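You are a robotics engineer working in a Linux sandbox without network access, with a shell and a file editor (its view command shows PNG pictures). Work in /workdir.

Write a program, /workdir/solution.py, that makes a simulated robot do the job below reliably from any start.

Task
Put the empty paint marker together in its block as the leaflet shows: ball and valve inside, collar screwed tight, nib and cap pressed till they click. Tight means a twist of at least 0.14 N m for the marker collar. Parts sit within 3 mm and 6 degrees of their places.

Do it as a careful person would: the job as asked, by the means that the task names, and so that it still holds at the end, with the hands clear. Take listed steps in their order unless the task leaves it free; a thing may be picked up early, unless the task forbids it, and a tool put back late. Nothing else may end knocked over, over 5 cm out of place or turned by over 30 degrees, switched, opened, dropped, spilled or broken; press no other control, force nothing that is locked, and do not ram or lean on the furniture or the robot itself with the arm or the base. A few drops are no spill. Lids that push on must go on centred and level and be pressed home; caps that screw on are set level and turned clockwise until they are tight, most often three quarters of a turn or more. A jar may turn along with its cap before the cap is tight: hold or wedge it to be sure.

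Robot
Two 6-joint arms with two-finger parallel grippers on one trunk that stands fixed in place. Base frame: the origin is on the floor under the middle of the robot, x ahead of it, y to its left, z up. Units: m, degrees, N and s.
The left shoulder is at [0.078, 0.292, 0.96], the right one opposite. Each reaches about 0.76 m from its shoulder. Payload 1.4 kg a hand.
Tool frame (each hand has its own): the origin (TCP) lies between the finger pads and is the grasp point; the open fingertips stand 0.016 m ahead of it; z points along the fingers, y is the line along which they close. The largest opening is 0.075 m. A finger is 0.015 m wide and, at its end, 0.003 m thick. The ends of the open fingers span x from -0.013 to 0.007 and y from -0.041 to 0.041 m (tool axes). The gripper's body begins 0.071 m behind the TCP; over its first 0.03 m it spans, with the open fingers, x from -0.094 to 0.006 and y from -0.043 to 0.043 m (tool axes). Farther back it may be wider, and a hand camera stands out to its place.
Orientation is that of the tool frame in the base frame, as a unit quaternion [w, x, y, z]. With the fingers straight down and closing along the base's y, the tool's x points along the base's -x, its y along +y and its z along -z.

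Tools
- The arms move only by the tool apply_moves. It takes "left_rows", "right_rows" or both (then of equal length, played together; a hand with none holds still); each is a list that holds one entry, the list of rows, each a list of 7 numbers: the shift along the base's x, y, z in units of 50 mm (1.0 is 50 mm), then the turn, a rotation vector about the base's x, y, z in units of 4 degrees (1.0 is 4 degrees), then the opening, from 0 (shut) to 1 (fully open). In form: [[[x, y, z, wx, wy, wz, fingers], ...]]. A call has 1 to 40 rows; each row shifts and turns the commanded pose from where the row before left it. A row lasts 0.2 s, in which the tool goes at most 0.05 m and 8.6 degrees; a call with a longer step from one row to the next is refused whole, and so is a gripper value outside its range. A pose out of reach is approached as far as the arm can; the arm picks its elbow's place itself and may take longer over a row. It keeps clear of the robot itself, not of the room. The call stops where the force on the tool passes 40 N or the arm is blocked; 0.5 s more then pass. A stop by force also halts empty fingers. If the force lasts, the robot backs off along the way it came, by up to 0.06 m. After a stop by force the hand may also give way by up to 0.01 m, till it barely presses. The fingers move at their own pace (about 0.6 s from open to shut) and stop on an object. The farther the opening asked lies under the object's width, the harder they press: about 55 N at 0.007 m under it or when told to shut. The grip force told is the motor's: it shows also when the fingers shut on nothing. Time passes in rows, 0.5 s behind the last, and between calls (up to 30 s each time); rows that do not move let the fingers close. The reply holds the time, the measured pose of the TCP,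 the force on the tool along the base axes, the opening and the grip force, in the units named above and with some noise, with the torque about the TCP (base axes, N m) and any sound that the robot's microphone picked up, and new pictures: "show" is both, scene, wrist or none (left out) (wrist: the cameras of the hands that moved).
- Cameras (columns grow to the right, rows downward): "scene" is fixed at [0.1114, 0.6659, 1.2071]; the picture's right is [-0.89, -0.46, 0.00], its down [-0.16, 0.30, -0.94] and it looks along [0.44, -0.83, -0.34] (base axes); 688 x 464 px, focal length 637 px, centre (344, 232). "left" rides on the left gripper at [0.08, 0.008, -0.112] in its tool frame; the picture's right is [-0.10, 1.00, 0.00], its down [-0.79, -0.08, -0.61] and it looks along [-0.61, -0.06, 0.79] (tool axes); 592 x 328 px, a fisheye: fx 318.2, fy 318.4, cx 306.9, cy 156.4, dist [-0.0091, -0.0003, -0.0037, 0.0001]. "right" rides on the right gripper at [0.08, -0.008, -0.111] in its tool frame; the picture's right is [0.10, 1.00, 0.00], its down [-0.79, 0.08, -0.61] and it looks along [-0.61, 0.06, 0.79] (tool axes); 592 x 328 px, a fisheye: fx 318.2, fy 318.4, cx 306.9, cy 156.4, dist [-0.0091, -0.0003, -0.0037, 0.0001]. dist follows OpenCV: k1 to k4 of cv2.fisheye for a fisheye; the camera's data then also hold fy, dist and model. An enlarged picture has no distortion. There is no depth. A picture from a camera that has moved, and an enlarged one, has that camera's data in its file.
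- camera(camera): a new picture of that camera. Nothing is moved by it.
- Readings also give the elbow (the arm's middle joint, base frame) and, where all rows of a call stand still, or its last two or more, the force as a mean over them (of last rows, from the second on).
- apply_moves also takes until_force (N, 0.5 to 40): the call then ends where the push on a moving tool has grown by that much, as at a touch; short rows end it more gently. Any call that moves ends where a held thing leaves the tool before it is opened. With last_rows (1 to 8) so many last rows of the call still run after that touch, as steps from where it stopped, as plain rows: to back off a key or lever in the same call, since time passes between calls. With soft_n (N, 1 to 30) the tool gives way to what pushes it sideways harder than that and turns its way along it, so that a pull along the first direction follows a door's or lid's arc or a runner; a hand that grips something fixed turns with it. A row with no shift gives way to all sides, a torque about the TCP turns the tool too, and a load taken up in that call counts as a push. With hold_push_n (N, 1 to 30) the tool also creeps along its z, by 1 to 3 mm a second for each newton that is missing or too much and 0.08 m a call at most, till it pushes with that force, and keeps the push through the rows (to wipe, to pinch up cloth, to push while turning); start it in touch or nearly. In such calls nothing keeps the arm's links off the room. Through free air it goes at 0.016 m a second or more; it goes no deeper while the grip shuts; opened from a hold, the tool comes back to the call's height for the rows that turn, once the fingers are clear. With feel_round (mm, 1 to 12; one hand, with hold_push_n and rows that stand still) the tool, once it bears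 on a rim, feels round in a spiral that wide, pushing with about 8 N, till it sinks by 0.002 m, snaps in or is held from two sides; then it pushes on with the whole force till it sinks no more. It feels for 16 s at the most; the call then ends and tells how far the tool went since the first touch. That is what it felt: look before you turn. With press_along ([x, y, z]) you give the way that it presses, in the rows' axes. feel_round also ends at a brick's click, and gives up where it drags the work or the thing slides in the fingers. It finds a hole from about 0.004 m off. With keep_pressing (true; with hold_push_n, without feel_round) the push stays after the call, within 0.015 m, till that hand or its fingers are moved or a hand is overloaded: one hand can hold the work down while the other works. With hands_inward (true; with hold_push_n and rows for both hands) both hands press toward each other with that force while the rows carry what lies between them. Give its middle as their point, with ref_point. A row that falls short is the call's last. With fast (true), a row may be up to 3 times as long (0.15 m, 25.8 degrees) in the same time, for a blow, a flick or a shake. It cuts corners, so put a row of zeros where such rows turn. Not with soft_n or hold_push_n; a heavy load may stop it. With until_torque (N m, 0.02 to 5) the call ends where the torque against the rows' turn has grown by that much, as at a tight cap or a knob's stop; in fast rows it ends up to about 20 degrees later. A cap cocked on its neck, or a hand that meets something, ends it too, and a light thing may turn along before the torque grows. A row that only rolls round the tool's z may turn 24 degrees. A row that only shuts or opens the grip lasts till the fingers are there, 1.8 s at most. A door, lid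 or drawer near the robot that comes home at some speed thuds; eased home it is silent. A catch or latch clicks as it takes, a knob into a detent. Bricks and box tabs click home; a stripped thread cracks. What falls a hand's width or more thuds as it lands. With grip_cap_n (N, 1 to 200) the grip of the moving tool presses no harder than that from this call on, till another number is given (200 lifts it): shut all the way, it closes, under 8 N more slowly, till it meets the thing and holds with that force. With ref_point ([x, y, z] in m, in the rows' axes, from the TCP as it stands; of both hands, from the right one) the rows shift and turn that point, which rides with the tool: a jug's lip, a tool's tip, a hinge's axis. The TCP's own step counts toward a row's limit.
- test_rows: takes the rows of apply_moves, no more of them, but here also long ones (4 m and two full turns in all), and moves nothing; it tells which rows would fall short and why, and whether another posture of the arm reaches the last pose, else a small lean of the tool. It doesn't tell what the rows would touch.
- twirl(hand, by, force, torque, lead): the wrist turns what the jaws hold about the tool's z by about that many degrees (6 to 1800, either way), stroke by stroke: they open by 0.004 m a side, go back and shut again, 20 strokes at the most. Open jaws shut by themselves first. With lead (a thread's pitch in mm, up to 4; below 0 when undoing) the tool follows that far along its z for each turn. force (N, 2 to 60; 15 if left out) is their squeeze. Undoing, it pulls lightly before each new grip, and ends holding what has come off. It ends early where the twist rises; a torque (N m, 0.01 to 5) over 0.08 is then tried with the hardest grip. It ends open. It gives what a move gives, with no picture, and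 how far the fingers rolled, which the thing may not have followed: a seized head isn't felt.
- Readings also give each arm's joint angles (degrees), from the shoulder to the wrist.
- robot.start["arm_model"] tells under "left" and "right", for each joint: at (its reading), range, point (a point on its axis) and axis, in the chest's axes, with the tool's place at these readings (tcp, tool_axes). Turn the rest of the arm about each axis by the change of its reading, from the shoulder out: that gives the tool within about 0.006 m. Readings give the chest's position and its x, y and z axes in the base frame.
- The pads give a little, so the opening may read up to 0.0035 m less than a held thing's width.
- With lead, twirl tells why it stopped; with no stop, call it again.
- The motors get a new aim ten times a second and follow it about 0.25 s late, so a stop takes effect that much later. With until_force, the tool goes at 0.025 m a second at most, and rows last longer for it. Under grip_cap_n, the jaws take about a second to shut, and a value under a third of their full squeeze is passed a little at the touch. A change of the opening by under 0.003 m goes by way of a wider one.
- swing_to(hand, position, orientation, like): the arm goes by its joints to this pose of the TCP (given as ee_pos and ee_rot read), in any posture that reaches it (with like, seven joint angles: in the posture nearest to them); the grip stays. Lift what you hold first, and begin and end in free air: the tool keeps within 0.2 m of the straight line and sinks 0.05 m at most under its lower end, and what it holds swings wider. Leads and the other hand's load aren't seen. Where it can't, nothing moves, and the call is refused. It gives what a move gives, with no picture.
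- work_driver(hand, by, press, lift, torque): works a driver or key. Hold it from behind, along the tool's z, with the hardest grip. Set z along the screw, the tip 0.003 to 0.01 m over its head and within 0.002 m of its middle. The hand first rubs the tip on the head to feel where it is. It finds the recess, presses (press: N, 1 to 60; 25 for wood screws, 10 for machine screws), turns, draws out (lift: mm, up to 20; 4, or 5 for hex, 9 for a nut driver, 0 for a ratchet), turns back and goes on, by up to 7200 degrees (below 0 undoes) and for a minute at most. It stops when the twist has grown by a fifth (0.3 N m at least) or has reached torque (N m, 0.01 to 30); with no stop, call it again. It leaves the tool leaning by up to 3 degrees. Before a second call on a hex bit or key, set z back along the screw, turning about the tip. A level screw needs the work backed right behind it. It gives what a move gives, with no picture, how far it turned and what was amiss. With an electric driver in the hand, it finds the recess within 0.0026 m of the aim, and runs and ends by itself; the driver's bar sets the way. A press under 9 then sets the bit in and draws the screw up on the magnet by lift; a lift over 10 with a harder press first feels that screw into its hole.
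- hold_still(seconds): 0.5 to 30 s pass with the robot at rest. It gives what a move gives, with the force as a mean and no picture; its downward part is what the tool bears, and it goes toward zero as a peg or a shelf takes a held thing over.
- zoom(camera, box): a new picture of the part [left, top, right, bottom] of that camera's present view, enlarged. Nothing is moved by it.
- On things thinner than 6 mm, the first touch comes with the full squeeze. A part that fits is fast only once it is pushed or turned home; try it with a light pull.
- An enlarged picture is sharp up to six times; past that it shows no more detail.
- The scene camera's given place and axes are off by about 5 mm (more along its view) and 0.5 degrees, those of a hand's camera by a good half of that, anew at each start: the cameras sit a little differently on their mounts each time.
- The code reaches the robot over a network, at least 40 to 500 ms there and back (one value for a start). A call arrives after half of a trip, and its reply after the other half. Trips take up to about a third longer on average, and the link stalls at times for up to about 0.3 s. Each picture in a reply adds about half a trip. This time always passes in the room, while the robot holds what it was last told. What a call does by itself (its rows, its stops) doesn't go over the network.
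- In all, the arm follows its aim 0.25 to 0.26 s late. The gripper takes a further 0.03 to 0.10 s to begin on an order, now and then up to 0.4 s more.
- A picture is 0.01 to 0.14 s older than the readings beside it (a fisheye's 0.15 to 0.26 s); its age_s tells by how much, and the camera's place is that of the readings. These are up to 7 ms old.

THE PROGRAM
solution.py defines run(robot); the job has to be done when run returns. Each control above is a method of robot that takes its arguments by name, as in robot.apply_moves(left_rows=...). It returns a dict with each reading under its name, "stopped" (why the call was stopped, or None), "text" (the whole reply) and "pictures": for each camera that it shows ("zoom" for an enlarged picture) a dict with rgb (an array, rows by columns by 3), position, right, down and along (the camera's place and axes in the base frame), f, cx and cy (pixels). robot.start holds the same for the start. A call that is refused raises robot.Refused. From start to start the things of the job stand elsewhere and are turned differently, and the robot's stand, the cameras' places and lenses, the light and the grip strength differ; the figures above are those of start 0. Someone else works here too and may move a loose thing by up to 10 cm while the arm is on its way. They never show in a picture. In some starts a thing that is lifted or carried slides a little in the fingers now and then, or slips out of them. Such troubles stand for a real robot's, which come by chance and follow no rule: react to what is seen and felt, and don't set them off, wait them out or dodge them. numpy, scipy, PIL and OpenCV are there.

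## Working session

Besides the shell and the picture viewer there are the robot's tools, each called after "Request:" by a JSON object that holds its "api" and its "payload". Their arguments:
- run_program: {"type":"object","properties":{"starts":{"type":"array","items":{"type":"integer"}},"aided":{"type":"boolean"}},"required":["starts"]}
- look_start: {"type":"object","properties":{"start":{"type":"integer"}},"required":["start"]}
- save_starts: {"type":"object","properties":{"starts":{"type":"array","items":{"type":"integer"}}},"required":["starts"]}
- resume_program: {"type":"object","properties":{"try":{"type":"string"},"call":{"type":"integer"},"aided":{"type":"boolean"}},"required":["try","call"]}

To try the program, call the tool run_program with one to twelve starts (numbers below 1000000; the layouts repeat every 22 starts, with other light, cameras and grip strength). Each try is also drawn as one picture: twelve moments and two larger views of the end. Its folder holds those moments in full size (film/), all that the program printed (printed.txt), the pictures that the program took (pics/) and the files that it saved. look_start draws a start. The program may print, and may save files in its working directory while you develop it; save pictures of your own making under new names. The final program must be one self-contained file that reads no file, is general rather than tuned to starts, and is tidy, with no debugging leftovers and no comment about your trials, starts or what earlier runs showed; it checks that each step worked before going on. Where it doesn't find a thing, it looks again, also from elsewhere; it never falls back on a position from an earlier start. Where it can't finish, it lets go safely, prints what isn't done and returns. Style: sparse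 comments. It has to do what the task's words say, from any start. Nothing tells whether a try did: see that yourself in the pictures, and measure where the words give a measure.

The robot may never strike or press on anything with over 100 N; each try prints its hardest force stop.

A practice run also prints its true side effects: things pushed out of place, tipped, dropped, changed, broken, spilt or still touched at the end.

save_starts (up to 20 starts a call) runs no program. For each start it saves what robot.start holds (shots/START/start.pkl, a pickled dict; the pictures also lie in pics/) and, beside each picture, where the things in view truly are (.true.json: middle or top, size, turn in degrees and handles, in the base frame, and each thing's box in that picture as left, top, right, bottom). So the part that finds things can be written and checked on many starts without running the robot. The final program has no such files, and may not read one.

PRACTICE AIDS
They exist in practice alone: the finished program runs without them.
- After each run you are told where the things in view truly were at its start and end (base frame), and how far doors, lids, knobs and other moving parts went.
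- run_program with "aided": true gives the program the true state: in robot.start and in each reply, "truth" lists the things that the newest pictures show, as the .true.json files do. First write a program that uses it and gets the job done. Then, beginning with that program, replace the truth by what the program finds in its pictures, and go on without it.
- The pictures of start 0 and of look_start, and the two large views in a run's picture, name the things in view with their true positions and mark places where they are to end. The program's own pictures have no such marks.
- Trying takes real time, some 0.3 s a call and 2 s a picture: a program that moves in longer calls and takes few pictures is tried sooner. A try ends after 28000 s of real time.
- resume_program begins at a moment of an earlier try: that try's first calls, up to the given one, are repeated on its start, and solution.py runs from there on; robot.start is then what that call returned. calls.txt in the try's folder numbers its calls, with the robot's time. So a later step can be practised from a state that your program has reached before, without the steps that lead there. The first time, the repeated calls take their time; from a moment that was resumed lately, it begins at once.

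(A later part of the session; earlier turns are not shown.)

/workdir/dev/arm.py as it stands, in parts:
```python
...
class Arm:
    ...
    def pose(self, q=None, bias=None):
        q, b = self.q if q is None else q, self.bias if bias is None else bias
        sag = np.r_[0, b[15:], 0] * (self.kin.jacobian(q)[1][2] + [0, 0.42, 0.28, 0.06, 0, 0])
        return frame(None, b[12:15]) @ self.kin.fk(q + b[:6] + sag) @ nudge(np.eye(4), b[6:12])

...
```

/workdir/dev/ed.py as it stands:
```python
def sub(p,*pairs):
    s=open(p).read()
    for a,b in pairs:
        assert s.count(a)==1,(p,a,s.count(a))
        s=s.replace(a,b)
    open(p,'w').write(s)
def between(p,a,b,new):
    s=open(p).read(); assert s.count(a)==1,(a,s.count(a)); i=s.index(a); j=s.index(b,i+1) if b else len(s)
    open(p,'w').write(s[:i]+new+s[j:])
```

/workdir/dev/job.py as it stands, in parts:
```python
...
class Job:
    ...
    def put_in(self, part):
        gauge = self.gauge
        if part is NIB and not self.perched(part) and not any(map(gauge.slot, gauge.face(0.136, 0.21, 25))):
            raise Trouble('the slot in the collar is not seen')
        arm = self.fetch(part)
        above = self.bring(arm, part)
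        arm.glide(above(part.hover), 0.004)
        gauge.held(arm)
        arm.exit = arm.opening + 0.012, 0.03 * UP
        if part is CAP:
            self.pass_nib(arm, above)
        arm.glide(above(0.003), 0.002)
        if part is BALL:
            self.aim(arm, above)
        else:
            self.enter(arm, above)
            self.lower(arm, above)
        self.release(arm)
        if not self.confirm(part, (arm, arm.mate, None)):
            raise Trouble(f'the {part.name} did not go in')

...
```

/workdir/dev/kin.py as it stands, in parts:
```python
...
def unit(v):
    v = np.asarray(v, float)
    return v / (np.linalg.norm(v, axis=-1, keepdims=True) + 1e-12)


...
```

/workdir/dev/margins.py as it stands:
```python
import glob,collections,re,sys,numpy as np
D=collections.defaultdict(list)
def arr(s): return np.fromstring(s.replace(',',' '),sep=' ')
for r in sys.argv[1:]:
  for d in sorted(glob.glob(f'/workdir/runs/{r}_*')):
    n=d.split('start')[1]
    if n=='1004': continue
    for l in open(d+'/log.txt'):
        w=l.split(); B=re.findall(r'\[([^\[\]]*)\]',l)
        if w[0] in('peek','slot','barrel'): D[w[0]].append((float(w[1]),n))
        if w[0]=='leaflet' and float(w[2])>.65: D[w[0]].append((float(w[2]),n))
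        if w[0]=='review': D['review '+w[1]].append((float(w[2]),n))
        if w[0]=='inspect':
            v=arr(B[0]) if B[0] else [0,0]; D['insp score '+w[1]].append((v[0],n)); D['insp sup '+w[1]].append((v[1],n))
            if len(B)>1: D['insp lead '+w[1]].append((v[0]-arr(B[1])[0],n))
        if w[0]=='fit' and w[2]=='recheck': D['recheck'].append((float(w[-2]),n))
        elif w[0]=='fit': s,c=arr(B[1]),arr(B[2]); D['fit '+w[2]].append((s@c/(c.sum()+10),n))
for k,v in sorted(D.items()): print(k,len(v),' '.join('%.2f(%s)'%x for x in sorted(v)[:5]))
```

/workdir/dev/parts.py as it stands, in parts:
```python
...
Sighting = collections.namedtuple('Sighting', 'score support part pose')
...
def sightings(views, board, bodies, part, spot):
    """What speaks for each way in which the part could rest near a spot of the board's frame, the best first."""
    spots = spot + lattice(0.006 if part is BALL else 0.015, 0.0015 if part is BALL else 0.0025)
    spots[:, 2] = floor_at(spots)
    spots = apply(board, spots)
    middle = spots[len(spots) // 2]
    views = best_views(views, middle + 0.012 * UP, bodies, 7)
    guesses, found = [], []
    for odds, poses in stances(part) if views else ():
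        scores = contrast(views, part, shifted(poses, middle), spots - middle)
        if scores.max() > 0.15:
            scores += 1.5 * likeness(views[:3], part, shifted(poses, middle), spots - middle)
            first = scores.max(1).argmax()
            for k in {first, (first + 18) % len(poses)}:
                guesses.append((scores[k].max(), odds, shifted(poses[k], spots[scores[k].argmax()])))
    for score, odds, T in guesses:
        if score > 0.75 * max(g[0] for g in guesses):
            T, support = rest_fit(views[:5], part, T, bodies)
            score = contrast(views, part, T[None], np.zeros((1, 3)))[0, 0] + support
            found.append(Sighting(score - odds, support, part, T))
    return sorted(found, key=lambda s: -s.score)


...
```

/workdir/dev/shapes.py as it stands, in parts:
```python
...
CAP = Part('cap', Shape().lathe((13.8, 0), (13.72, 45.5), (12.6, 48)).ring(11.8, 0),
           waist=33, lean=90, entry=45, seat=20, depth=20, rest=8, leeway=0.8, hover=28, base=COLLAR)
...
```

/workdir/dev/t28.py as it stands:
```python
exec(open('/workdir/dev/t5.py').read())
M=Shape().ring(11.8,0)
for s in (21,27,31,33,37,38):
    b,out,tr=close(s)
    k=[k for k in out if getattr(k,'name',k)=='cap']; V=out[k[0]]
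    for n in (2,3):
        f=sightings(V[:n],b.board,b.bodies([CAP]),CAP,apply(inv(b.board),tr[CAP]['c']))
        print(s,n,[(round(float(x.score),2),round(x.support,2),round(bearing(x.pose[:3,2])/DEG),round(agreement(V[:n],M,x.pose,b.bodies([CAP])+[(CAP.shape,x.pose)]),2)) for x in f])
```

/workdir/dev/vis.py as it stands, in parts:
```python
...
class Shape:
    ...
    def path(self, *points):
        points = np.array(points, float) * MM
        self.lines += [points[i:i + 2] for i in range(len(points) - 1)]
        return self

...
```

```bash
cd /workdir && for d in runs/04[0-9]_*; do s=${d##*start}; grep -h "^inspect cap 3" $d/log.txt 2>/dev/null | sed "s/^/L$((s%22)) /; s/array//g" ; done | sort | cut -c1-110; python - <<'E'
import sys; sys.path.insert(0,'/workdir/dev')
from ed import sub
sub('/workdir/dev/parts.py',('''            found.append(Sighting(score - odds, support, part, T))''','''            if part is CAP:
                # The edge of its mouth is faint, which would count against a mouth that faces the cameras.
                score += 0.1 * np.mean([unit(middle - view.pose[:3, 3])[:2] @ T[:2, 2] for view in views])
            found.append(Sighting(score - odds, support, part, T))'''))
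E
python dev/t28.py | grep " 3 "; python dev/final.py
```

```text
L11 inspect cap 3 [([ 1.83,  0.86, -0.01]), ([1.6 , 0.63, 0.06])]
L15 inspect cap 3 [([ 1.73,  0.76, -0.  ]), ([1.56, 0.59, 0.  ])]
L16 inspect cap 3 [([ 1.83,  0.87, -0.01]), ([1.5 , 0.53, 0.05])]
L16 inspect cap 3 [([ 1.84,  0.87, -0.01]), ([1.55, 0.58, 0.05])]
L16 inspect cap 3 [([ 1.86,  0.9 , -0.01]), ([1.52, 0.56, 0.05])]
L19 inspect cap 3 [([ 0.69,  0.21, -0.16]), ([0.59, 0.16, 0.1 ])]
L2 inspect cap 3 [([1.68, 0.71, 0.02]), ([1.62, 0.65, 0.04])]
L20 inspect cap 3 [([ 1.71,  0.74, -0.  ]), ([1.65, 0.69, 0.02])]
L20 inspect cap 3 [([ 1.73,  0.77, -0.01]), ([1.65, 0.69, 0.04])]
L20 inspect cap 3 [([ 1.74,  0.78, -0.  ]), ([1.68, 0.72, 0.02])]
L20 inspect cap 3 [([ 1.74,  0.79, -0.  ]), ([1.66, 0.71, 0.03])]
L21 inspect cap 3 [([ 1.79,  0.83, -0.  ]), ([1.54, 0.57, 0.07])]
L21 inspect cap 3 [([ 1.82,  0.85, -0.  ]), ([1.56, 0.6 , 0.08])]
L21 inspect cap 3 [([ 1.82,  0.85, -0.01]), ([1.51, 0.55, 0.06])]
L21 inspect cap 3 [([ 1.83,  0.87, -0.01]), ([1.56, 0.59, 0.07])]
L3 inspect cap 3 [([ 1.72,  0.77, -0.01]), ([1.65, 0.71, 0.06])]
L3 inspect cap 3 [([ 1.74,  0.78, -0.01]), ([1.61, 0.65, 0.06])]
L5 inspect cap 3 [([ 1.72,  0.77, -0.  ]), ([1.64, 0.69, 0.01])]
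L5 inspect cap 3 [([ 1.72,  0.78, -0.01]), ([1.62, 0.67, 0.01])]
L5 inspect cap 3 [([ 1.73,  0.77, -0.  ]), ([1.62, 0.66, 0.01])]
L5 inspect cap 3 [([ 1.74,  0.78, -0.  ]), ([1.65, 0.69, 0.02])]
L5 inspect cap 3 [([ 1.74,  0.79, -0.  ]), ([1.64, 0.7 , 0.03])]
L5 inspect cap 3 [([ 1.75,  0.79, -0.  ]), ([1.64, 0.68, 0.01])]
L5 inspect cap 3 [([ 1.75,  0.79, -0.  ]), ([1.64, 0.68, 0.01])]
L5 inspect cap 3 [([ 1.76,  0.8 , -0.  ]), ([1.55, 0.59, 0.05])]
L8 inspect cap 3 [([ 1.83,  0.86, -0.01]), ([1.5 , 0.53, 0.08])]
L9 inspect cap 3 [([ 1.7 ,  0.73, -0.01]), ([1.68, 0.71, 0.06])]
L9 inspect cap 3 [([ 1.75,  0.78, -0.  ]), ([1.55, 0.58, 0.04])]
L9 inspect cap 3 [([ 1.85,  0.89, -0.01]), ([1.52, 0.56, 0.06])]
L9 inspect cap 3 [([1.71, 0.75, 0.  ]), ([1.68, 0.71, 0.05])]
L9 inspect cap 3 [([1.73, 0.77, 0.  ]), ([1.69, 0.72, 0.06])]
21 3 [(1.77, 0.86, -131, 0.0), (1.58, 0.55, 48, 0.39)]
27 3 [(1.77, 0.78, -47, 0.61), (1.6, 0.67, 134, 0.78)]
31 3 [(1.79, 0.79, 130, 0.69), (1.63, 0.71, -51, 0.67)]
33 3 [(1.78, 0.87, -179, 0.0), (1.66, 0.64, 1, 0.5)]
37 3 [(1.77, 0.78, -83, 0.64), (1.55, 0.62, 98, 0.56)]
38 3 [(1.8, 0.88, -101, 0.87), (1.52, 0.52, 81, 0.41)]
2204 lines; 0 over 120; longest 120
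```

Request:
{"api": "run_program", "payload": {"starts": [132,133,134,135,136,137,138,139,140,141,142,143]}}

```text
start 132: the program ran to its end; ended at 1009 s after 548 calls; force stops 0; side effects: none; picture: runs/051_start132/film.png
truly, at the start (base frame, m): mixing ball middle [0.538, 0.167, 0.763], turned -108.0 degrees; marker valve middle [0.582, 0.169, 0.775], turned 52.0 degrees; marker collar middle [0.481, 0.163, 0.762], turned 114.0 degrees; felt nib middle [0.498, 0.032, 0.775], turned -74.0 degrees; jumbo marker cap middle [0.53, -0.098, 0.782], turned -72.0 degrees; empty marker barrel middle [0.56, 0.04, 0.81], turned -90.0 degrees; marker filling board middle [0.56, 0.04, 0.767], turned -90.0 degrees
truly, at the end (base frame, m): marker valve middle [0.56, 0.042, 0.857], turned 44.0 degrees; marker collar middle [0.56, 0.042, 0.871], turned 101.0 degrees; jumbo marker cap middle [0.56, 0.042, 0.893], turned -70.0 degrees; empty marker barrel middle [0.56, 0.042, 0.81], turned -84.0 degrees
The marker is put together.

start 133: the program ran to its end; ended at 997 s after 599 calls; force stops 0; side effects: none; picture: runs/051_start133/film.png
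truly, at the start (base frame, m): mixing ball middle [0.541, -0.152, 0.763], turned -167.0 degrees; marker valve middle [0.554, -0.002, 0.775], turned -96.0 degrees; marker collar middle [0.489, -0.114, 0.78], turned 100.0 degrees; felt nib middle [0.529, 0.082, 0.775], turned -86.0 degrees; jumbo marker cap middle [0.453, 0.168, 0.782], turned 101.0 degrees; empty marker barrel middle [0.51, 0.04, 0.81], turned -90.0 degrees; marker filling board middle [0.51, 0.04, 0.767], turned -90.0 degrees
truly, at the end (base frame, m): marker valve middle [0.51, 0.04, 0.857], turned -154.0 degrees; marker collar middle [0.51, 0.04, 0.871], turned 92.0 degrees; felt nib middle [0.51, 0.04, 0.895], turned -90.0 degrees; jumbo marker cap middle [0.51, 0.04, 0.893], turned 87.0 degrees; empty marker barrel middle [0.51, 0.04, 0.81], turned -89.0 degrees
The marker is put together.

start 134: the program ran to its end; ended at 904 s after 577 calls; force stops 0; side effects: none; picture: runs/051_start134/film.png
truly, at the start (base frame, m): mixing ball middle [0.52, -0.199, 0.763], turned -63.0 degrees; marker valve middle [0.546, 0.131, 0.775], turned -43.0 degrees; marker collar middle [0.674, -0.161, 0.753], turned -87.0 degrees; felt nib middle [0.475, 0.096, 0.757], turned -178.0 degrees; jumbo marker cap middle [0.503, 0.179, 0.782], turned -72.0 degrees
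truly, at the end (base frame, m): mixing ball middle [0.562, -0.008, 0.766], turned -63.0 degrees; marker valve middle [0.559, -0.012, 0.857], turned -89.0 degrees; marker collar middle [0.559, -0.011, 0.871], turned -104.0 degrees; felt nib middle [0.559, -0.011, 0.895], turned -104.0 degrees; jumbo marker cap middle [0.559, -0.011, 0.893], turned -86.0 degrees
The marker is put together.

start 135: the program ran to its end; ended at 1015 s after 571 calls; force stops 0; side effects: none; picture: runs/051_start135/film.png
truly, at the start (base frame, m): mixing ball middle [0.547, 0.012, 0.763], turned 156.0 degrees; marker valve middle [0.413, 0.103, 0.775], turned -155.0 degrees; marker collar middle [0.52, -0.049, 0.78], turned -79.0 degrees; felt nib middle [0.427, -0.023, 0.747], turned -179.0 degrees; jumbo marker cap middle [0.472, 0.115, 0.782], turned -59.0 degrees; empty marker barrel middle [0.438, 0.071, 0.81], turned -45.0 degrees; marker filling board middle [0.438, 0.071, 0.767], turned -45.0 degrees; paint marker leaflet middle [0.605, 0.197, 0.873], turned -42.0 degrees
truly, at the end (base frame, m): marker valve middle [0.439, 0.071, 0.857], turned -135.0 degrees; marker collar middle [0.439, 0.071, 0.871], turned -67.0 degrees; felt nib middle [0.439, 0.071, 0.895], turned -67.0 degrees; jumbo marker cap middle [0.439, 0.071, 0.893], turned -37.0 degrees; paint marker leaflet middle [0.605, 0.197, 0.873], turned -42.0 degrees; empty marker barrel middle [0.439, 0.071, 0.81], turned -46.0 degrees; marker filling board middle [0.439, 0.071, 0.767], turned -45.0 degrees
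The marker is put together.

start 136: the program ran to its end; ended at 921 s after 615 calls; force stops 0; side effects: none; picture: runs/051_start136/film.png
truly, at the start (base frame, m): mixing ball middle [0.602, 0.24, 0.763], turned 14.0 degrees; marker valve middle [0.503, 0.086, 0.775], turned -130.0 degrees; marker collar middle [0.454, 0.164, 0.753], turned 99.0 degrees; felt nib middle [0.456, -0.006, 0.757], turned 130.0 degrees; jumbo marker cap middle [0.528, 0.223, 0.782], turned 150.0 degrees; empty marker barrel middle [0.56, 0.09, 0.81], turned -90.0 degrees; marker filling board middle [0.56, 0.09, 0.767], turned -90.0 degrees
truly, at the end (base frame, m): marker valve middle [0.556, 0.085, 0.857], turned -128.0 degrees; marker collar middle [0.556, 0.085, 0.871], turned -32.0 degrees; felt nib middle [0.556, 0.085, 0.895], turned 148.0 degrees; jumbo marker cap middle [0.556, 0.085, 0.893], turned 142.0 degrees; empty marker barrel middle [0.556, 0.085, 0.81], turned -93.0 degrees; marker filling board middle [0.556, 0.085, 0.767], turned -90.0 degrees; paint marker leaflet middle [0.753, 0.229, 0.873], turned -88.0 degrees
The marker is put together.

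start 137: the program ran to its end; ended at 1177 s after 703 calls; force stops 0; side effects: none; picture: runs/051_start137/film.png
truly, at the start (base frame, m): mixing ball middle [0.366, -0.187, 0.763], turned -40.0 degrees; marker valve middle [0.34, -0.057, 0.757], turned -34.0 degrees; marker collar middle [0.496, -0.177, 0.753], turned 29.0 degrees; felt nib middle [0.407, 0.024, 0.745], turned -135.0 degrees; jumbo marker cap middle [0.623, -0.032, 0.753], turned -138.0 degrees; empty marker barrel middle [0.424, -0.085, 0.81], turned -135.0 degrees; marker filling board middle [0.424, -0.085, 0.767], turned -135.0 degrees; paint marker leaflet middle [0.664, -0.201, 0.873], turned -130.0 degrees
truly, at the end (base frame, m): mixing ball middle [0.423, -0.09, 0.766], turned -66.0 degrees; marker valve middle [0.425, -0.085, 0.857], turned -14.0 degrees; marker collar middle [0.424, -0.085, 0.871], turned 112.0 degrees; felt nib middle [0.424, -0.085, 0.895], turned 111.0 degrees; jumbo marker cap middle [0.424, -0.085, 0.893], turned -73.0 degrees; empty marker barrel middle [0.424, -0.085, 0.81], turned -134.0 degrees; paint marker leaflet middle [0.664, -0.201, 0.873], turned -130.0 degrees; marker filling board middle [0.425, -0.085, 0.767], turned -135.0 degrees
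the right arm fell short: stopped in row 9 (right hand): the held thing left the tool; the commanded pose is now the measured one
The marker is put together.

start 138: the program ran to its end; ended at 835 s after 536 calls; force stops 0; side effects: none; picture: runs/051_start138/film.png
truly, at the start (base frame, m): mixing ball middle [0.445, 0.005, 0.763], turned 29.0 degrees; marker valve middle [0.456, -0.054, 0.757], turned -157.0 degrees; marker collar middle [0.544, -0.069, 0.78], turned 20.0 degrees; felt nib middle [0.37, 0.016, 0.757], turned -53.0 degrees; jumbo marker cap middle [0.363, 0.067, 0.782], turned 52.0 degrees; empty marker barrel middle [0.438, 0.071, 0.81], turned -45.0 degrees; marker filling board middle [0.438, 0.071, 0.767], turned -45.0 degrees; paint marker leaflet middle [0.523, 0.307, 0.873], turned -34.0 degrees
truly, at the end (base frame, m): marker valve middle [0.438, 0.071, 0.857], turned -139.0 degrees; marker collar middle [0.438, 0.071, 0.871], turned 32.0 degrees; felt nib middle [0.438, 0.071, 0.895], turned 33.0 degrees; jumbo marker cap middle [0.438, 0.071, 0.893], turned 102.0 degrees; paint marker leaflet middle [0.523, 0.307, 0.873], turned -34.0 degrees; empty marker barrel middle [0.438, 0.071, 0.81], turned -48.0 degrees; marker filling board middle [0.438, 0.071, 0.767], turned -45.0 degrees
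The marker is put together.

start 139: the program ran to its end; ended at 1044 s after 703 calls; force stops 0; side effects: none; picture: runs/051_start139/film.png
truly, at the start (base frame, m): marker valve middle [0.53, 0.067, 0.775], turned 54.0 degrees; marker collar middle [0.515, -0.253, 0.78], turned -168.0 degrees; felt nib middle [0.471, -0.091, 0.757], turned -169.0 degrees; jumbo marker cap middle [0.514, -0.189, 0.782], turned 21.0 degrees
truly, at the end (base frame, m): marker valve middle [0.56, -0.061, 0.857], turned 27.0 degrees; marker collar middle [0.56, -0.061, 0.871], turned -151.0 degrees; felt nib middle [0.56, -0.061, 0.895], turned -151.0 degrees; jumbo marker cap middle [0.56, -0.061, 0.893], turned 37.0 degrees; empty marker barrel middle [0.56, -0.061, 0.81], turned -93.0 degrees
The marker is put together.

start 140: the program ran to its end; ended at 1620 s after 782 calls; force stops 0; side effects: none; picture: runs/051_start140/film.png
truly, at the start (base frame, m): marker valve middle [0.465, 0.044, 0.775], turned -134.0 degrees; marker collar middle [0.663, -0.058, 0.753], turned -117.0 degrees; felt nib middle [0.392, 0.093, 0.775], turned -17.0 degrees; jumbo marker cap middle [0.511, -0.075, 0.782], turned 5.0 degrees; empty marker barrel middle [0.438, 0.071, 0.81], turned -45.0 degrees; marker filling board middle [0.438, 0.071, 0.767], turned -45.0 degrees; paint marker leaflet middle [0.595, 0.27, 0.873], turned -56.0 degrees
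truly, at the end (base frame, m): marker valve middle [0.437, 0.066, 0.857], turned 143.0 degrees; marker collar middle [0.437, 0.066, 0.871], turned -168.0 degrees; felt nib middle [0.437, 0.066, 0.895], turned 12.0 degrees; jumbo marker cap middle [0.437, 0.066, 0.893], turned 13.0 degrees; paint marker leaflet middle [0.595, 0.27, 0.873], turned -56.0 degrees; empty marker barrel middle [0.437, 0.066, 0.81], turned -48.0 degrees; marker filling board middle [0.438, 0.066, 0.767], turned -45.0 degrees
the ball is not seen in the fingers
the valve is no longer where it was
The marker is put together.

start 141: the program ran to its end; ended at 997 s after 603 calls; force stops 0; side effects: none; picture: runs/051_start141/film.png
truly, at the start (base frame, m): mixing ball middle [0.575, -0.012, 0.763], turned -111.0 degrees; marker valve middle [0.485, -0.148, 0.748], turned -161.0 degrees; marker collar middle [0.426, 0.084, 0.753], turned -126.0 degrees; felt nib middle [0.355, -0.02, 0.757], turned 90.0 degrees; jumbo marker cap middle [0.231, -0.113, 0.754], turned 40.0 degrees; empty marker barrel middle [0.424, -0.085, 0.81], turned -135.0 degrees; marker filling board middle [0.424, -0.085, 0.767], turned -135.0 degrees; paint marker leaflet middle [0.572, -0.354, 0.873], turned -132.0 degrees
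truly, at the end (base frame, m): marker valve middle [0.424, -0.084, 0.857], turned 60.0 degrees; marker collar middle [0.424, -0.084, 0.871], turned 30.0 degrees; felt nib middle [0.424, -0.084, 0.895], turned 30.0 degrees; jumbo marker cap middle [0.424, -0.084, 0.893], turned -17.0 degrees; paint marker leaflet middle [0.572, -0.354, 0.873], turned -132.0 degrees; empty marker barrel middle [0.424, -0.084, 0.81], turned -137.0 degrees; marker filling board middle [0.424, -0.084, 0.767], turned -135.0 degrees
The marker is put together.

start 142: the program ran to its end; ended at 800 s after 513 calls; force stops 0; side effects: none; picture: runs/051_start142/film.png
truly, at the start (base frame, m): mixing ball middle [0.421, -0.17, 0.763], turned 100.0 degrees; marker valve middle [0.494, 0.076, 0.775], turned 129.0 degrees; marker collar middle [0.534, -0.056, 0.78], turned 4.0 degrees; felt nib middle [0.336, -0.062, 0.757], turned -104.0 degrees; jumbo marker cap middle [0.435, -0.018, 0.782], turned 160.0 degrees; empty marker barrel middle [0.424, -0.085, 0.81], turned -135.0 degrees; marker filling board middle [0.424, -0.085, 0.767], turned -135.0 degrees; paint marker leaflet middle [0.561, -0.322, 0.873], turned -124.0 degrees
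truly, at the end (base frame, m): marker valve middle [0.423, -0.085, 0.857], turned 108.0 degrees; marker collar middle [0.424, -0.085, 0.871], turned 1.0 degrees; felt nib middle [0.424, -0.085, 0.895], turned -179.0 degrees; jumbo marker cap middle [0.424, -0.085, 0.893], turned -172.0 degrees; paint marker leaflet middle [0.561, -0.322, 0.873], turned -124.0 degrees; empty marker barrel middle [0.424, -0.085, 0.81], turned -136.0 degrees; marker filling board middle [0.424, -0.085, 0.767], turned -135.0 degrees
The marker is put together.

start 143: the program ran to its end; ended at 1070 s after 610 calls; force stops 0; side effects: none; picture: runs/051_start143/film.png
truly, at the start (base frame, m): mixing ball middle [0.565, 0.003, 0.763], turned -163.0 degrees; marker valve middle [0.574, 0.288, 0.775], turned -111.0 degrees; marker collar middle [0.497, 0.137, 0.78], turned -102.0 degrees; felt nib middle [0.418, 0.189, 0.757], turned -74.0 degrees; jumbo marker cap middle [0.398, 0.128, 0.753], turned 91.0 degrees; empty marker barrel middle [0.51, 0.09, 0.81], turned -90.0 degrees; marker filling board middle [0.51, 0.09, 0.767], turned -90.0 degrees
truly, at the end (base frame, m): marker valve middle [0.512, 0.092, 0.857], turned -140.0 degrees; marker collar middle [0.511, 0.092, 0.871], turned -43.0 degrees; felt nib middle [0.511, 0.092, 0.895], turned -43.0 degrees; jumbo marker cap middle [0.511, 0.092, 0.893], turned -132.0 degrees; empty marker barrel middle [0.511, 0.092, 0.81], turned -88.0 degrees; marker filling board middle [0.511, 0.092, 0.767], turned -90.0 degrees
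The marker is put together.
```

View /workdir/runs/051_start137/film.png

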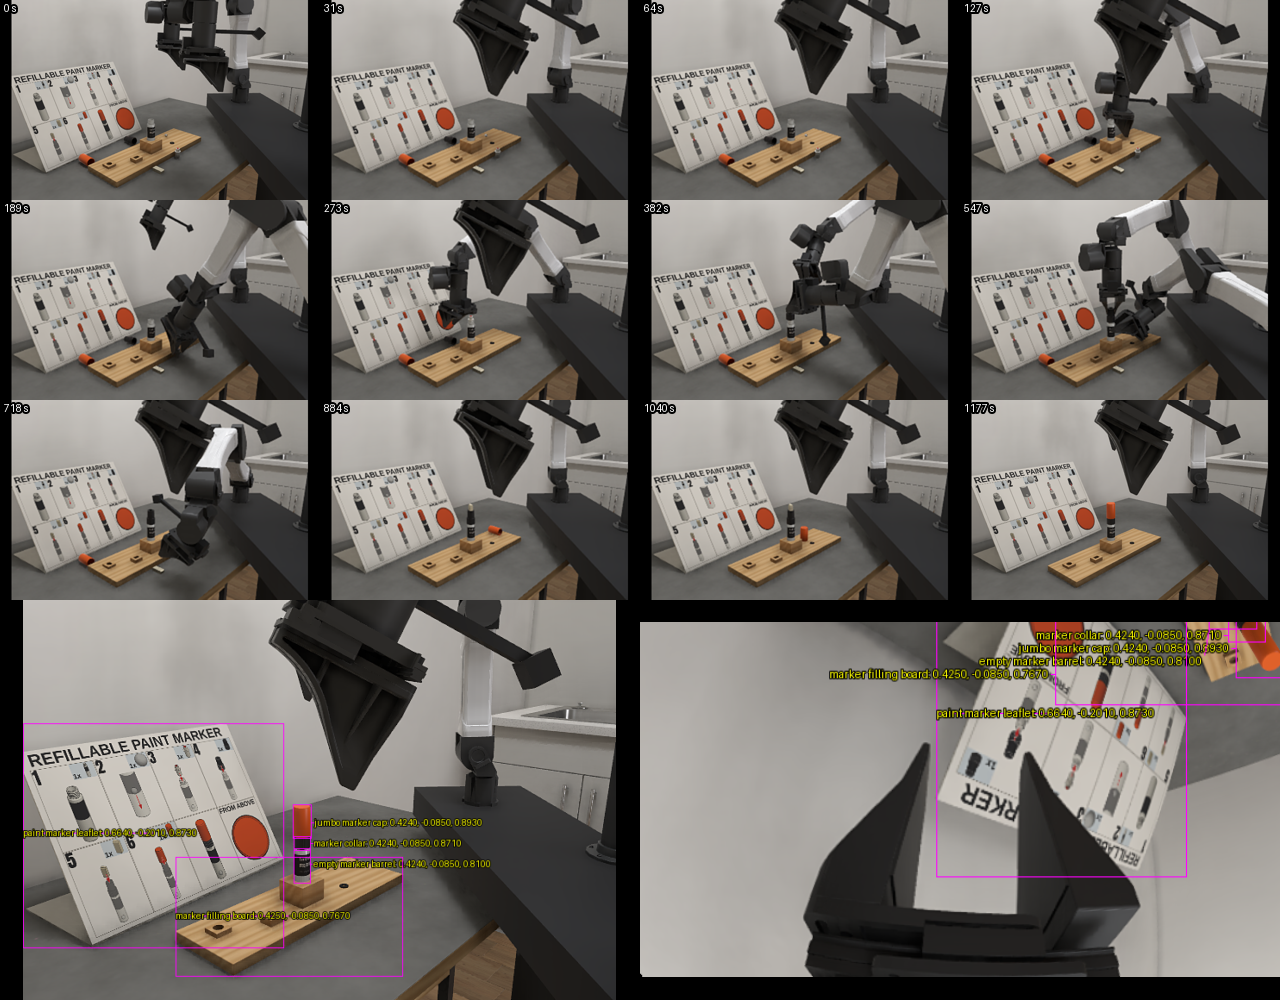

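```bash
cd /workdir; ls runs/051_start137 runs/051_start137/film; grep -n -v "apply_moves$\|zoom$" runs/051_start137/calls.txt | head -20; ls runs/051_start140/pics/*.png | wc -l; cat dev/show.py
```

```text
runs/051_start137:
calls.txt
film
film.png
pics
printed.txt
solution.py

runs/051_start137/film:
00_0s.png
01_31s.png
02_64s.png
03_127s.png
04_189s.png
05_273s.png
06_382s.png
07_547s.png
08_718s.png
09_884s.png
10_1040s.png
11_1177s.png
3:3 7.3 s camera
27:27 38.5 s camera
534:534 926.7 s swing_to
535:535 927.5 s swing_to
322
import sys,glob,cv2,numpy as np
sys.path.insert(0,'dev'); from mont import montage
d=glob.glob('runs/'+sys.argv[1]+'*')[0] if not sys.argv[1].count('_') else 'runs/'+sys.argv[1]
P=sorted(glob.glob(d+'/pics/*.png')); ims=[];lab=[]
import json
for k in sys.argv[3:]:
    if k[0]=='f':
        f=glob.glob(d+'/f%03d_*.jpg'%int(k[1:]))[0]; im=cv2.imread(f)[...,::-1]
        for i in range(0,im.shape[1],592): ims.append(im[:,i:i+592]); lab.append(f.split('/')[-1])
    elif k[0]=='m':
        f=sorted(glob.glob(d+'/film/*'))[int(k[1:])]; ims.append(cv2.imread(f)[...,::-1]); lab.append(f.split('/')[-1])
    else:
        f=P[int(k)]; im=cv2.imread(f)[...,::-1]; im=(255*(im/255.)**.7).astype(np.uint8)
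        if json.load(open(f[:-3]+'json'))['down'][2]>0: im=im[::-1,::-1]
        ims.append(im); lab.append(f.split('/')[-1])
S=int(sys.argv[2]); ims=[cv2.resize(np.ascontiguousarray(i),None,fx=S/max(i.shape),fy=S/max(i.shape),interpolation=cv2.INTER_AREA) for i in ims]
montage(ims,min(len(ims),1600//S),'dev/m1.png',1,lab)
```

```bash
cd /workdir && cat > dev/around.py <<'E'
import sys,glob
d='runs/'+sys.argv[1]; calls=[l.split() for l in open(d+'/calls.txt') if l[0].isdigit()]
P=sorted(glob.glob(d+'/pics/*.png'))
k=[i for i,c in enumerate(calls) if c[-1] in('zoom','camera')]; pic=dict(zip(k,range(len(P)-len(k),len(P))))
print(' '.join(f"{c[0]}:{float(c[1]):.0f}s:"+(f"P{pic[i]}{P[pic[i]].split('_')[-1][0]}" if i in pic else c[-1][0]) for i,c in enumerate(calls) if int(sys.argv[2])<=int(c[0])<=int(sys.argv[3])))
E
python dev/around.py 051_start137 500 570; echo; python dev/around.py 051_start140 50 330
```

```text
500:850s:a 501:852s:a 502:853s:a 503:855s:a 504:858s:a 505:865s:a 506:865s:P210z 507:867s:a 508:870s:a 509:871s:a 510:872s:a 511:875s:a 512:884s:a 513:888s:a 514:888s:P211z 515:888s:P212z 516:894s:a 517:894s:P213z 518:894s:P214z 519:903s:a 520:903s:P215z 521:903s:P216z 522:910s:a 523:910s:P217z 524:910s:P218z 525:913s:a 526:913s:P219z 527:913s:P220z 528:915s:a 529:917s:a 530:920s:a 531:920s:a 532:923s:a 533:926s:a 534:927s:s 535:928s:s 536:928s:a 537:930s:a 538:931s:a 539:934s:a 540:938s:a 541:938s:P221z 542:939s:P222z 543:943s:a 544:943s:P223z 545:943s:P224z 546:944s:P225z 547:949s:a 548:953s:a 549:954s:P226z 550:954s:P227z 551:954s:P228z 552:958s:a 553:959s:P229z 554:959s:P230z 555:959s:P231z 556:962s:a 557:962s:P232z 558:962s:P233z 559:962s:P234z 560:968s:a 561:968s:P235z 562:968s:P236z 563:968s:P237z 564:973s:a 565:978s:a 566:978s:P238z 567:979s:P239z 568:979s:P240z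 569:983s:a 570:983s:P241z

50:111s:P30z 51:112s:P31z 52:113s:P32z 53:118s:a 54:118s:P33z 55:119s:P34z 56:120s:P35z 57:124s:a 58:125s:P36z 59:126s:P37z 60:126s:P38z 61:132s:a 62:132s:P39z 63:133s:P40z 64:134s:P41z 65:140s:a 66:140s:P42z 67:141s:P43z 68:142s:P44z 69:157s:P45z 70:158s:P46z 71:164s:a 72:164s:P47z 73:165s:P48z 74:171s:a 75:172s:P49z 76:172s:P50z 77:183s:a 78:184s:P51z 79:185s:P52z 80:188s:a 81:188s:P53z 82:189s:P54z 83:192s:a 84:194s:a 85:197s:a 86:198s:a 87:201s:a 88:204s:a 89:213s:a 90:215s:a 91:218s:a 92:219s:P55z 93:219s:P56z 94:221s:a 95:230s:a 96:233s:a 97:234s:P57z 98:237s:a 99:240s:a 100:241s:a 101:243s:a 102:246s:a 103:252s:a 104:252s:P58z 105:253s:P59z 106:254s:P60z 107:255s:P61z 108:255s:P62z 109:256s:P63z 110:257s:P64z 111:263s:a 112:263s:P65z 113:264s:P66z 114:272s:a 115:272s:P67z 116:273s:P68z 117:279s:a 118:280s:P69z 119:280s:P70z 120:292s:a 121:292s:P71z 122:293s:P72z 123:296s:a 124:297s:P73z 125:297s:P74z 126:300s:a 127:302s:a 128:303s:a 129:304s:a 130:306s:a 131:308s:a 132:310s:a 133:312s:a 134:315s:a 135:325s:a 136:327s:a 137:329s:a 138:330s:P75z 139:331s:P76z 140:334s:a 141:334s:P77z 142:335s:P78z 143:337s:a 144:337s:P79z 145:338s:P80z 146:340s:a 147:341s:a 148:344s:a 149:354s:a 150:357s:a 151:358s:P81z 152:358s:P82z 153:364s:a 154:365s:P83z 155:365s:P84z 156:366s:P85z 157:367s:P86z 158:368s:P87z 159:369s:P88z 160:375s:a 161:375s:P89z 162:376s:P90z 163:384s:a 164:384s:P91z 165:385s:P92z 166:397s:a 167:404s:a 168:405s:P93z 169:406s:P94z 170:409s:a 171:409s:P95z 172:410s:P96z 173:412s:a 174:413s:a 175:417s:a 176:425s:a 177:425s:P97z 178:426s:P98z 179:427s:P99z 180:428s:P100z 181:428s:P101z 182:429s:P102z 183:435s:a 184:436s:P103z 185:436s:P104z 186:446s:a 187:446s:P105z 188:447s:P106z 189:458s:a 190:466s:a 191:466s:P107z 192:467s:P108z 193:470s:a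 194:471s:P109z 195:472s:P110z 196:475s:a 197:477s:a 198:478s:a 199:480s:a 200:482s:a 201:484s:a 202:485s:a 203:487s:a 204:489s:a 205:490s:a 206:493s:a 207:494s:a 208:497s:a 209:500s:a 210:506s:a 211:512s:a 212:514s:a 213:515s:P111z 214:516s:P112z 215:516s:P113z 216:517s:P114z 217:518s:P115z 218:522s:a 219:523s:P116z 220:524s:P117z 221:524s:P118z 222:525s:P119z 223:526s:P120z 224:529s:a 225:530s:P121z 226:531s:P122z 227:531s:P123z 228:532s:P124z 229:533s:P125z 230:536s:a 231:538s:a 232:540s:a 233:543s:a 234:544s:a 235:546s:a 236:548s:a 237:549s:P126z 238:550s:P127z 239:550s:P128z 240:551s:P129z 241:552s:P130z 242:558s:a 243:564s:a 244:564s:P131z 245:565s:P132z 246:566s:P133z 247:567s:P134z 248:567s:P135z 249:574s:a 250:574s:P136z 251:575s:P137z 252:580s:a 253:581s:P138z 254:582s:P139z 255:587s:a 256:588s:P140z 257:588s:P141z 258:595s:a 259:595s:P142z 260:596s:P143z 261:600s:a 262:600s:P144z 263:601s:P145z 264:604s:a 265:606s:a 266:607s:a 267:609s:a 268:610s:a 269:612s:a 270:613s:a 271:616s:a 272:617s:a 273:620s:a 274:623s:a 275:632s:a 276:632s:P146z 277:636s:a 278:639s:a 279:640s:a 280:642s:a 281:646s:a 282:655s:a 283:659s:a 284:660s:P147z 285:660s:P148z 286:666s:a 287:666s:P149z 288:667s:P150z 289:673s:a 290:674s:P151z 291:674s:P152z 292:680s:a 293:680s:P153z 294:681s:P154z 295:684s:a 296:685s:P155z 297:686s:P156z 298:689s:a 299:690s:a 300:692s:a 301:693s:a 302:694s:a 303:696s:a 304:698s:a 305:700s:a 306:702s:a 307:704s:a 308:706s:a 309:709s:a 310:718s:a 311:724s:a 312:726s:a 313:726s:P157z 314:727s:P158z 315:728s:P159z 316:729s:P160z 317:730s:P161z 318:732s:a 319:734s:a 320:735s:P162z 321:736s:P163z 322:736s:P164z 323:737s:P165z 324:738s:P166z 325:740s:a 326:742s:a 327:745s:a 328:748s:a 329:751s:a 330:752s:a
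```

```bash
cd /workdir && rm -f dev/m1.png; python dev/show.py 051_start137 400 210 212 214 216 218 219 220 221 222 223 226 239; cp dev/m1.png dev/m2.png; rm dev/m1.png; python dev/show.py 051_start140 320 46 48 50 52 54 55 56 57 66 68 70 72 74 76 78 80 81 82 90 92
```

```text
(no output)
```

View /workdir/dev/m2.png

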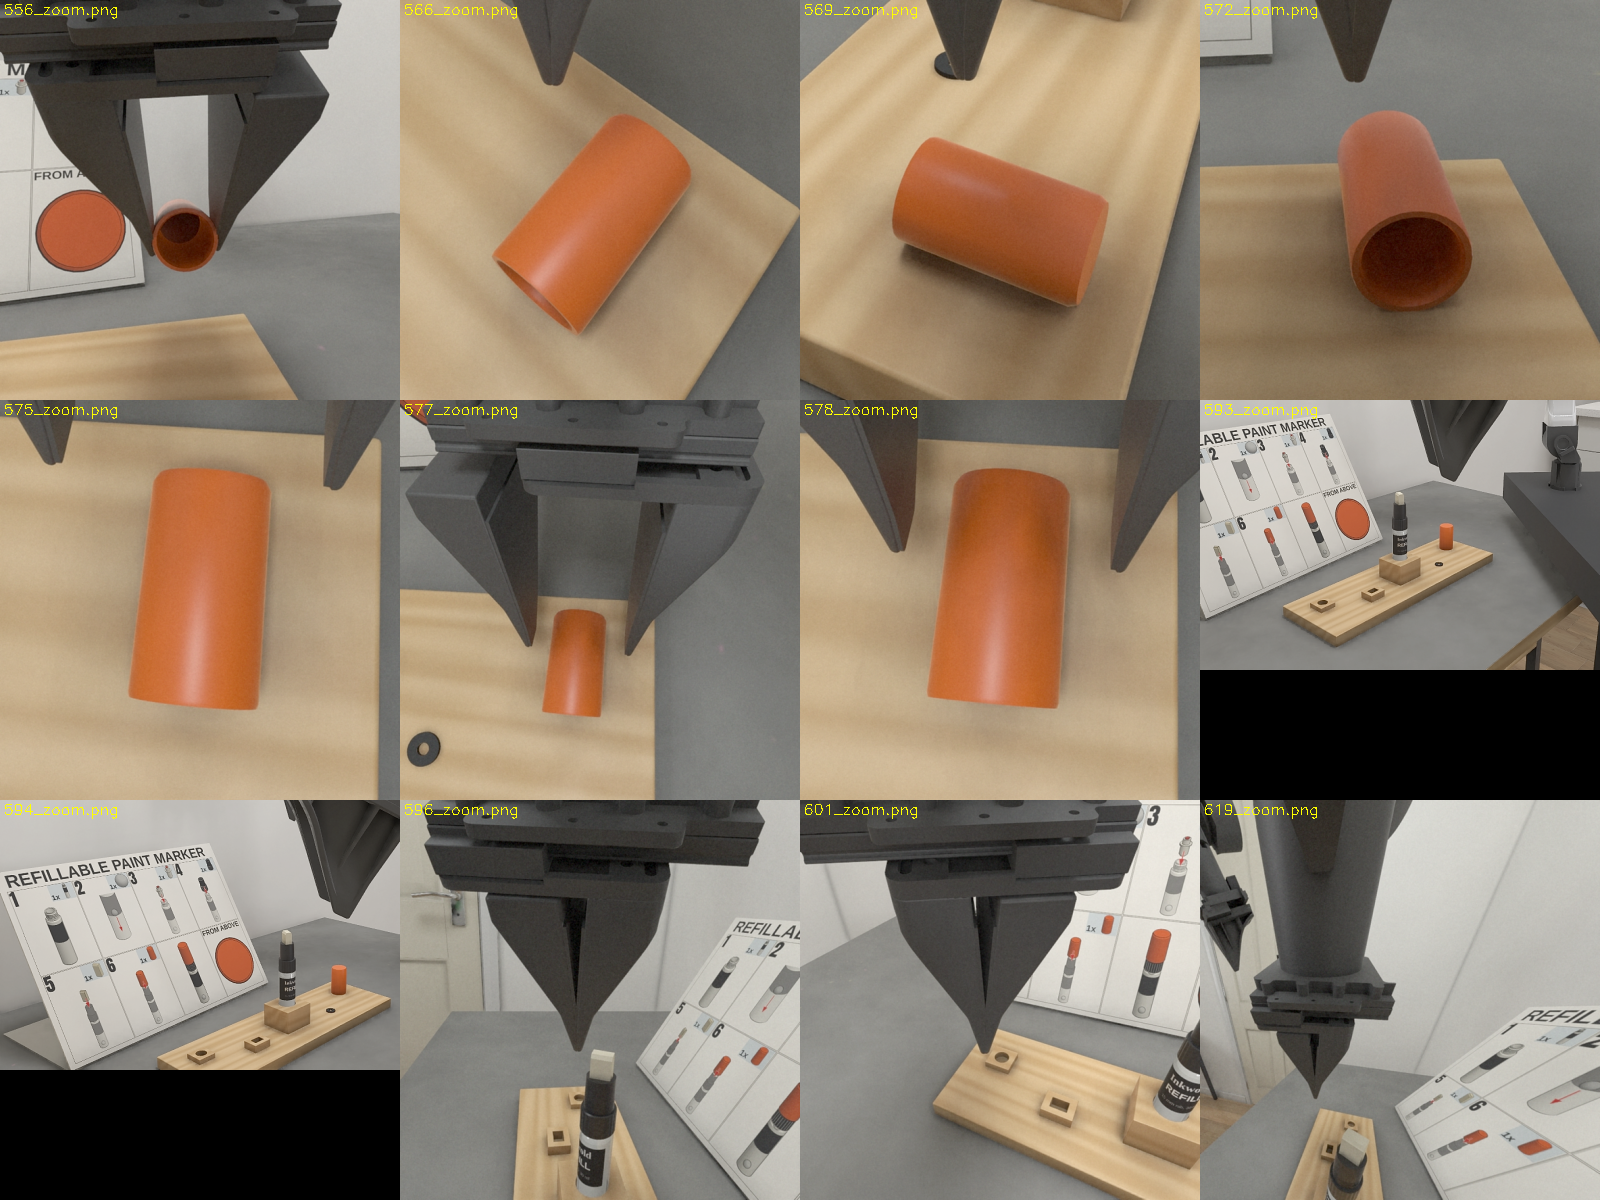

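View /workdir/dev/m1.png

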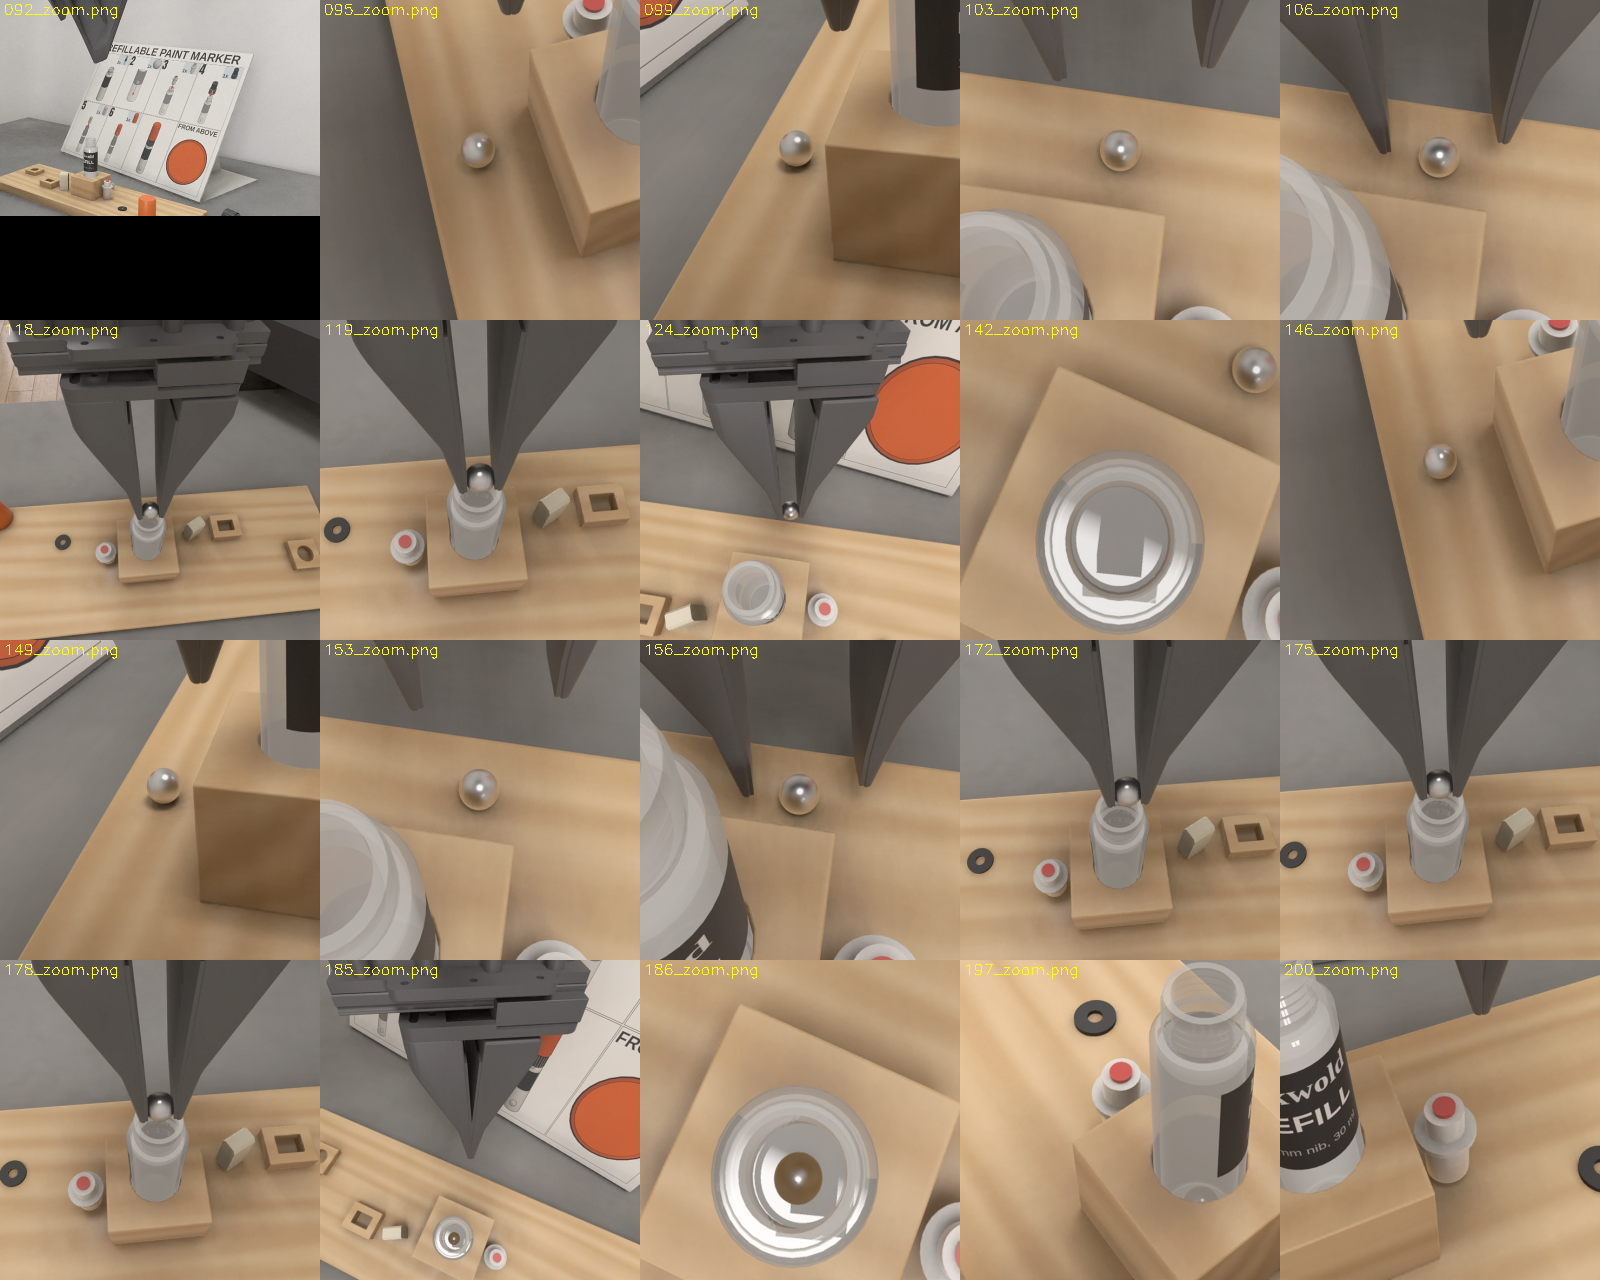

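```bash
cd /workdir && rm -f dev/m1.png; python dev/show.py 051_start140 400 93 94 95 96 108 110 111 112; python dev/margins.py 042 043 044 049; grep -h "^fit .* ball" runs/04[2349]_*/log.txt | sed -E 's/.*\] \[([0-9. ]+)\] \[([0-9. ]+)\]$/\1/' | sort -n | head -20 | xargs; grep -h "^fit .* recheck" runs/04[2349]_*/log.txt | awk '{printf "%.2f\n", $(NF-1)}' | sort -n | head -30 | xargs
```

```text
barrel 47 0.67(1011) 0.71(1008) 0.72(1005) 0.73(1006) 0.73(1005)
fit ball 94 0.55(1009) 0.56(1008) 0.57(30016) 0.59(30015) 0.60(1005)
fit cap 251 0.55(1011) 0.55(1011) 0.56(1011) 0.57(1011) 0.62(1001)
fit collar 908 0.15(48) 0.15(48) 0.15(48) 0.16(48) 0.16(48)
fit nib 260 0.48(1011) 0.48(1011) 0.54(71) 0.55(69) 0.57(1005)
fit valve 155 0.54(1011) 0.55(30008) 0.55(30017) 0.56(115) 0.56(1011)
insp lead cap 53 0.02(30017) 0.06(1010) 0.06(64) 0.08(1010) 0.08(64)
insp lead collar 43 0.01(48) 0.01(48) 0.05(48) 0.05(48) 0.06(48)
insp lead nib 8 0.07(30011) 0.12(69) 0.14(1002) 0.15(30011) 0.16(115)
insp lead valve 9 0.27(29) 0.45(115) 0.50(1006) 0.52(29) 0.52(60)
insp score ball 49 0.00(111) 0.00(30009) 1.32(1008) 1.33(76) 1.34(30014)
insp score cap 54 0.00(111) 0.69(1009) 1.70(30017) 1.70(66) 1.71(1010)
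insp score collar 74 0.00(67) 0.50(48) 0.52(48) 0.52(48) 0.52(48)
insp score nib 52 1.62(30009) 1.64(61) 1.65(30017) 1.66(61) 1.67(1002)
insp score valve 52 0.00(115) 0.92(29) 1.38(61) 1.39(30017) 1.41(115)
insp sup ball 49 0.00(111) 0.00(30009) 0.58(30014) 0.59(1010) 0.61(1002)
insp sup cap 54 0.00(111) 0.21(1009) 0.73(30017) 0.74(1010) 0.75(66)
insp sup collar 74 0.00(67) 0.15(48) 0.16(48) 0.17(48) 0.18(48)
insp sup nib 52 0.71(30011) 0.72(69) 0.74(30017) 0.75(1005) 0.76(1002)
insp sup valve 52 0.00(115) 0.45(29) 0.67(1005) 0.68(61) 0.70(61)
leaflet 48 0.66(1011) 0.75(64) 0.76(43) 0.76(30016) 0.76(30010)
peek 42 0.80(67) 0.81(30012) 0.81(64) 0.81(60) 0.81(51)
recheck 525 0.04(63) 0.09(115) 0.52(30014) 0.53(65) 0.58(72)
review cap 241 0.24(29) 0.25(29) 0.42(1009) 0.42(1009) 0.46(1009)
review collar 89 0.09(63) 0.21(60) 0.61(1011) 0.75(30013) 0.75(30012)
review nib 180 0.58(30010) 0.58(30010) 0.69(1002) 0.69(1002) 0.70(69)
review valve 43 0.09(1005) 0.18(1011) 0.18(66) 0.26(30008) 0.72(60)
slot 47 0.41(43) 0.72(1006) 0.74(1005) 0.84(71) 0.85(30008)
0.76 0.78 0.79 0.8 0.82 0.83 0.83 0.83 0.84 0.85 0.85 0.86 0.86 0.86 0.87 0.87 0.87 0.87 0.87 0.88
0.04 0.09 0.52 0.53 0.58 0.59 0.59 0.59 0.60 0.60 0.61 0.61 0.61 0.61 0.62 0.62 0.62 0.65 0.65 0.65 0.66 0.66 0.66 0.66 0.67 0.67 0.67 0.67 0.67 0.67
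```

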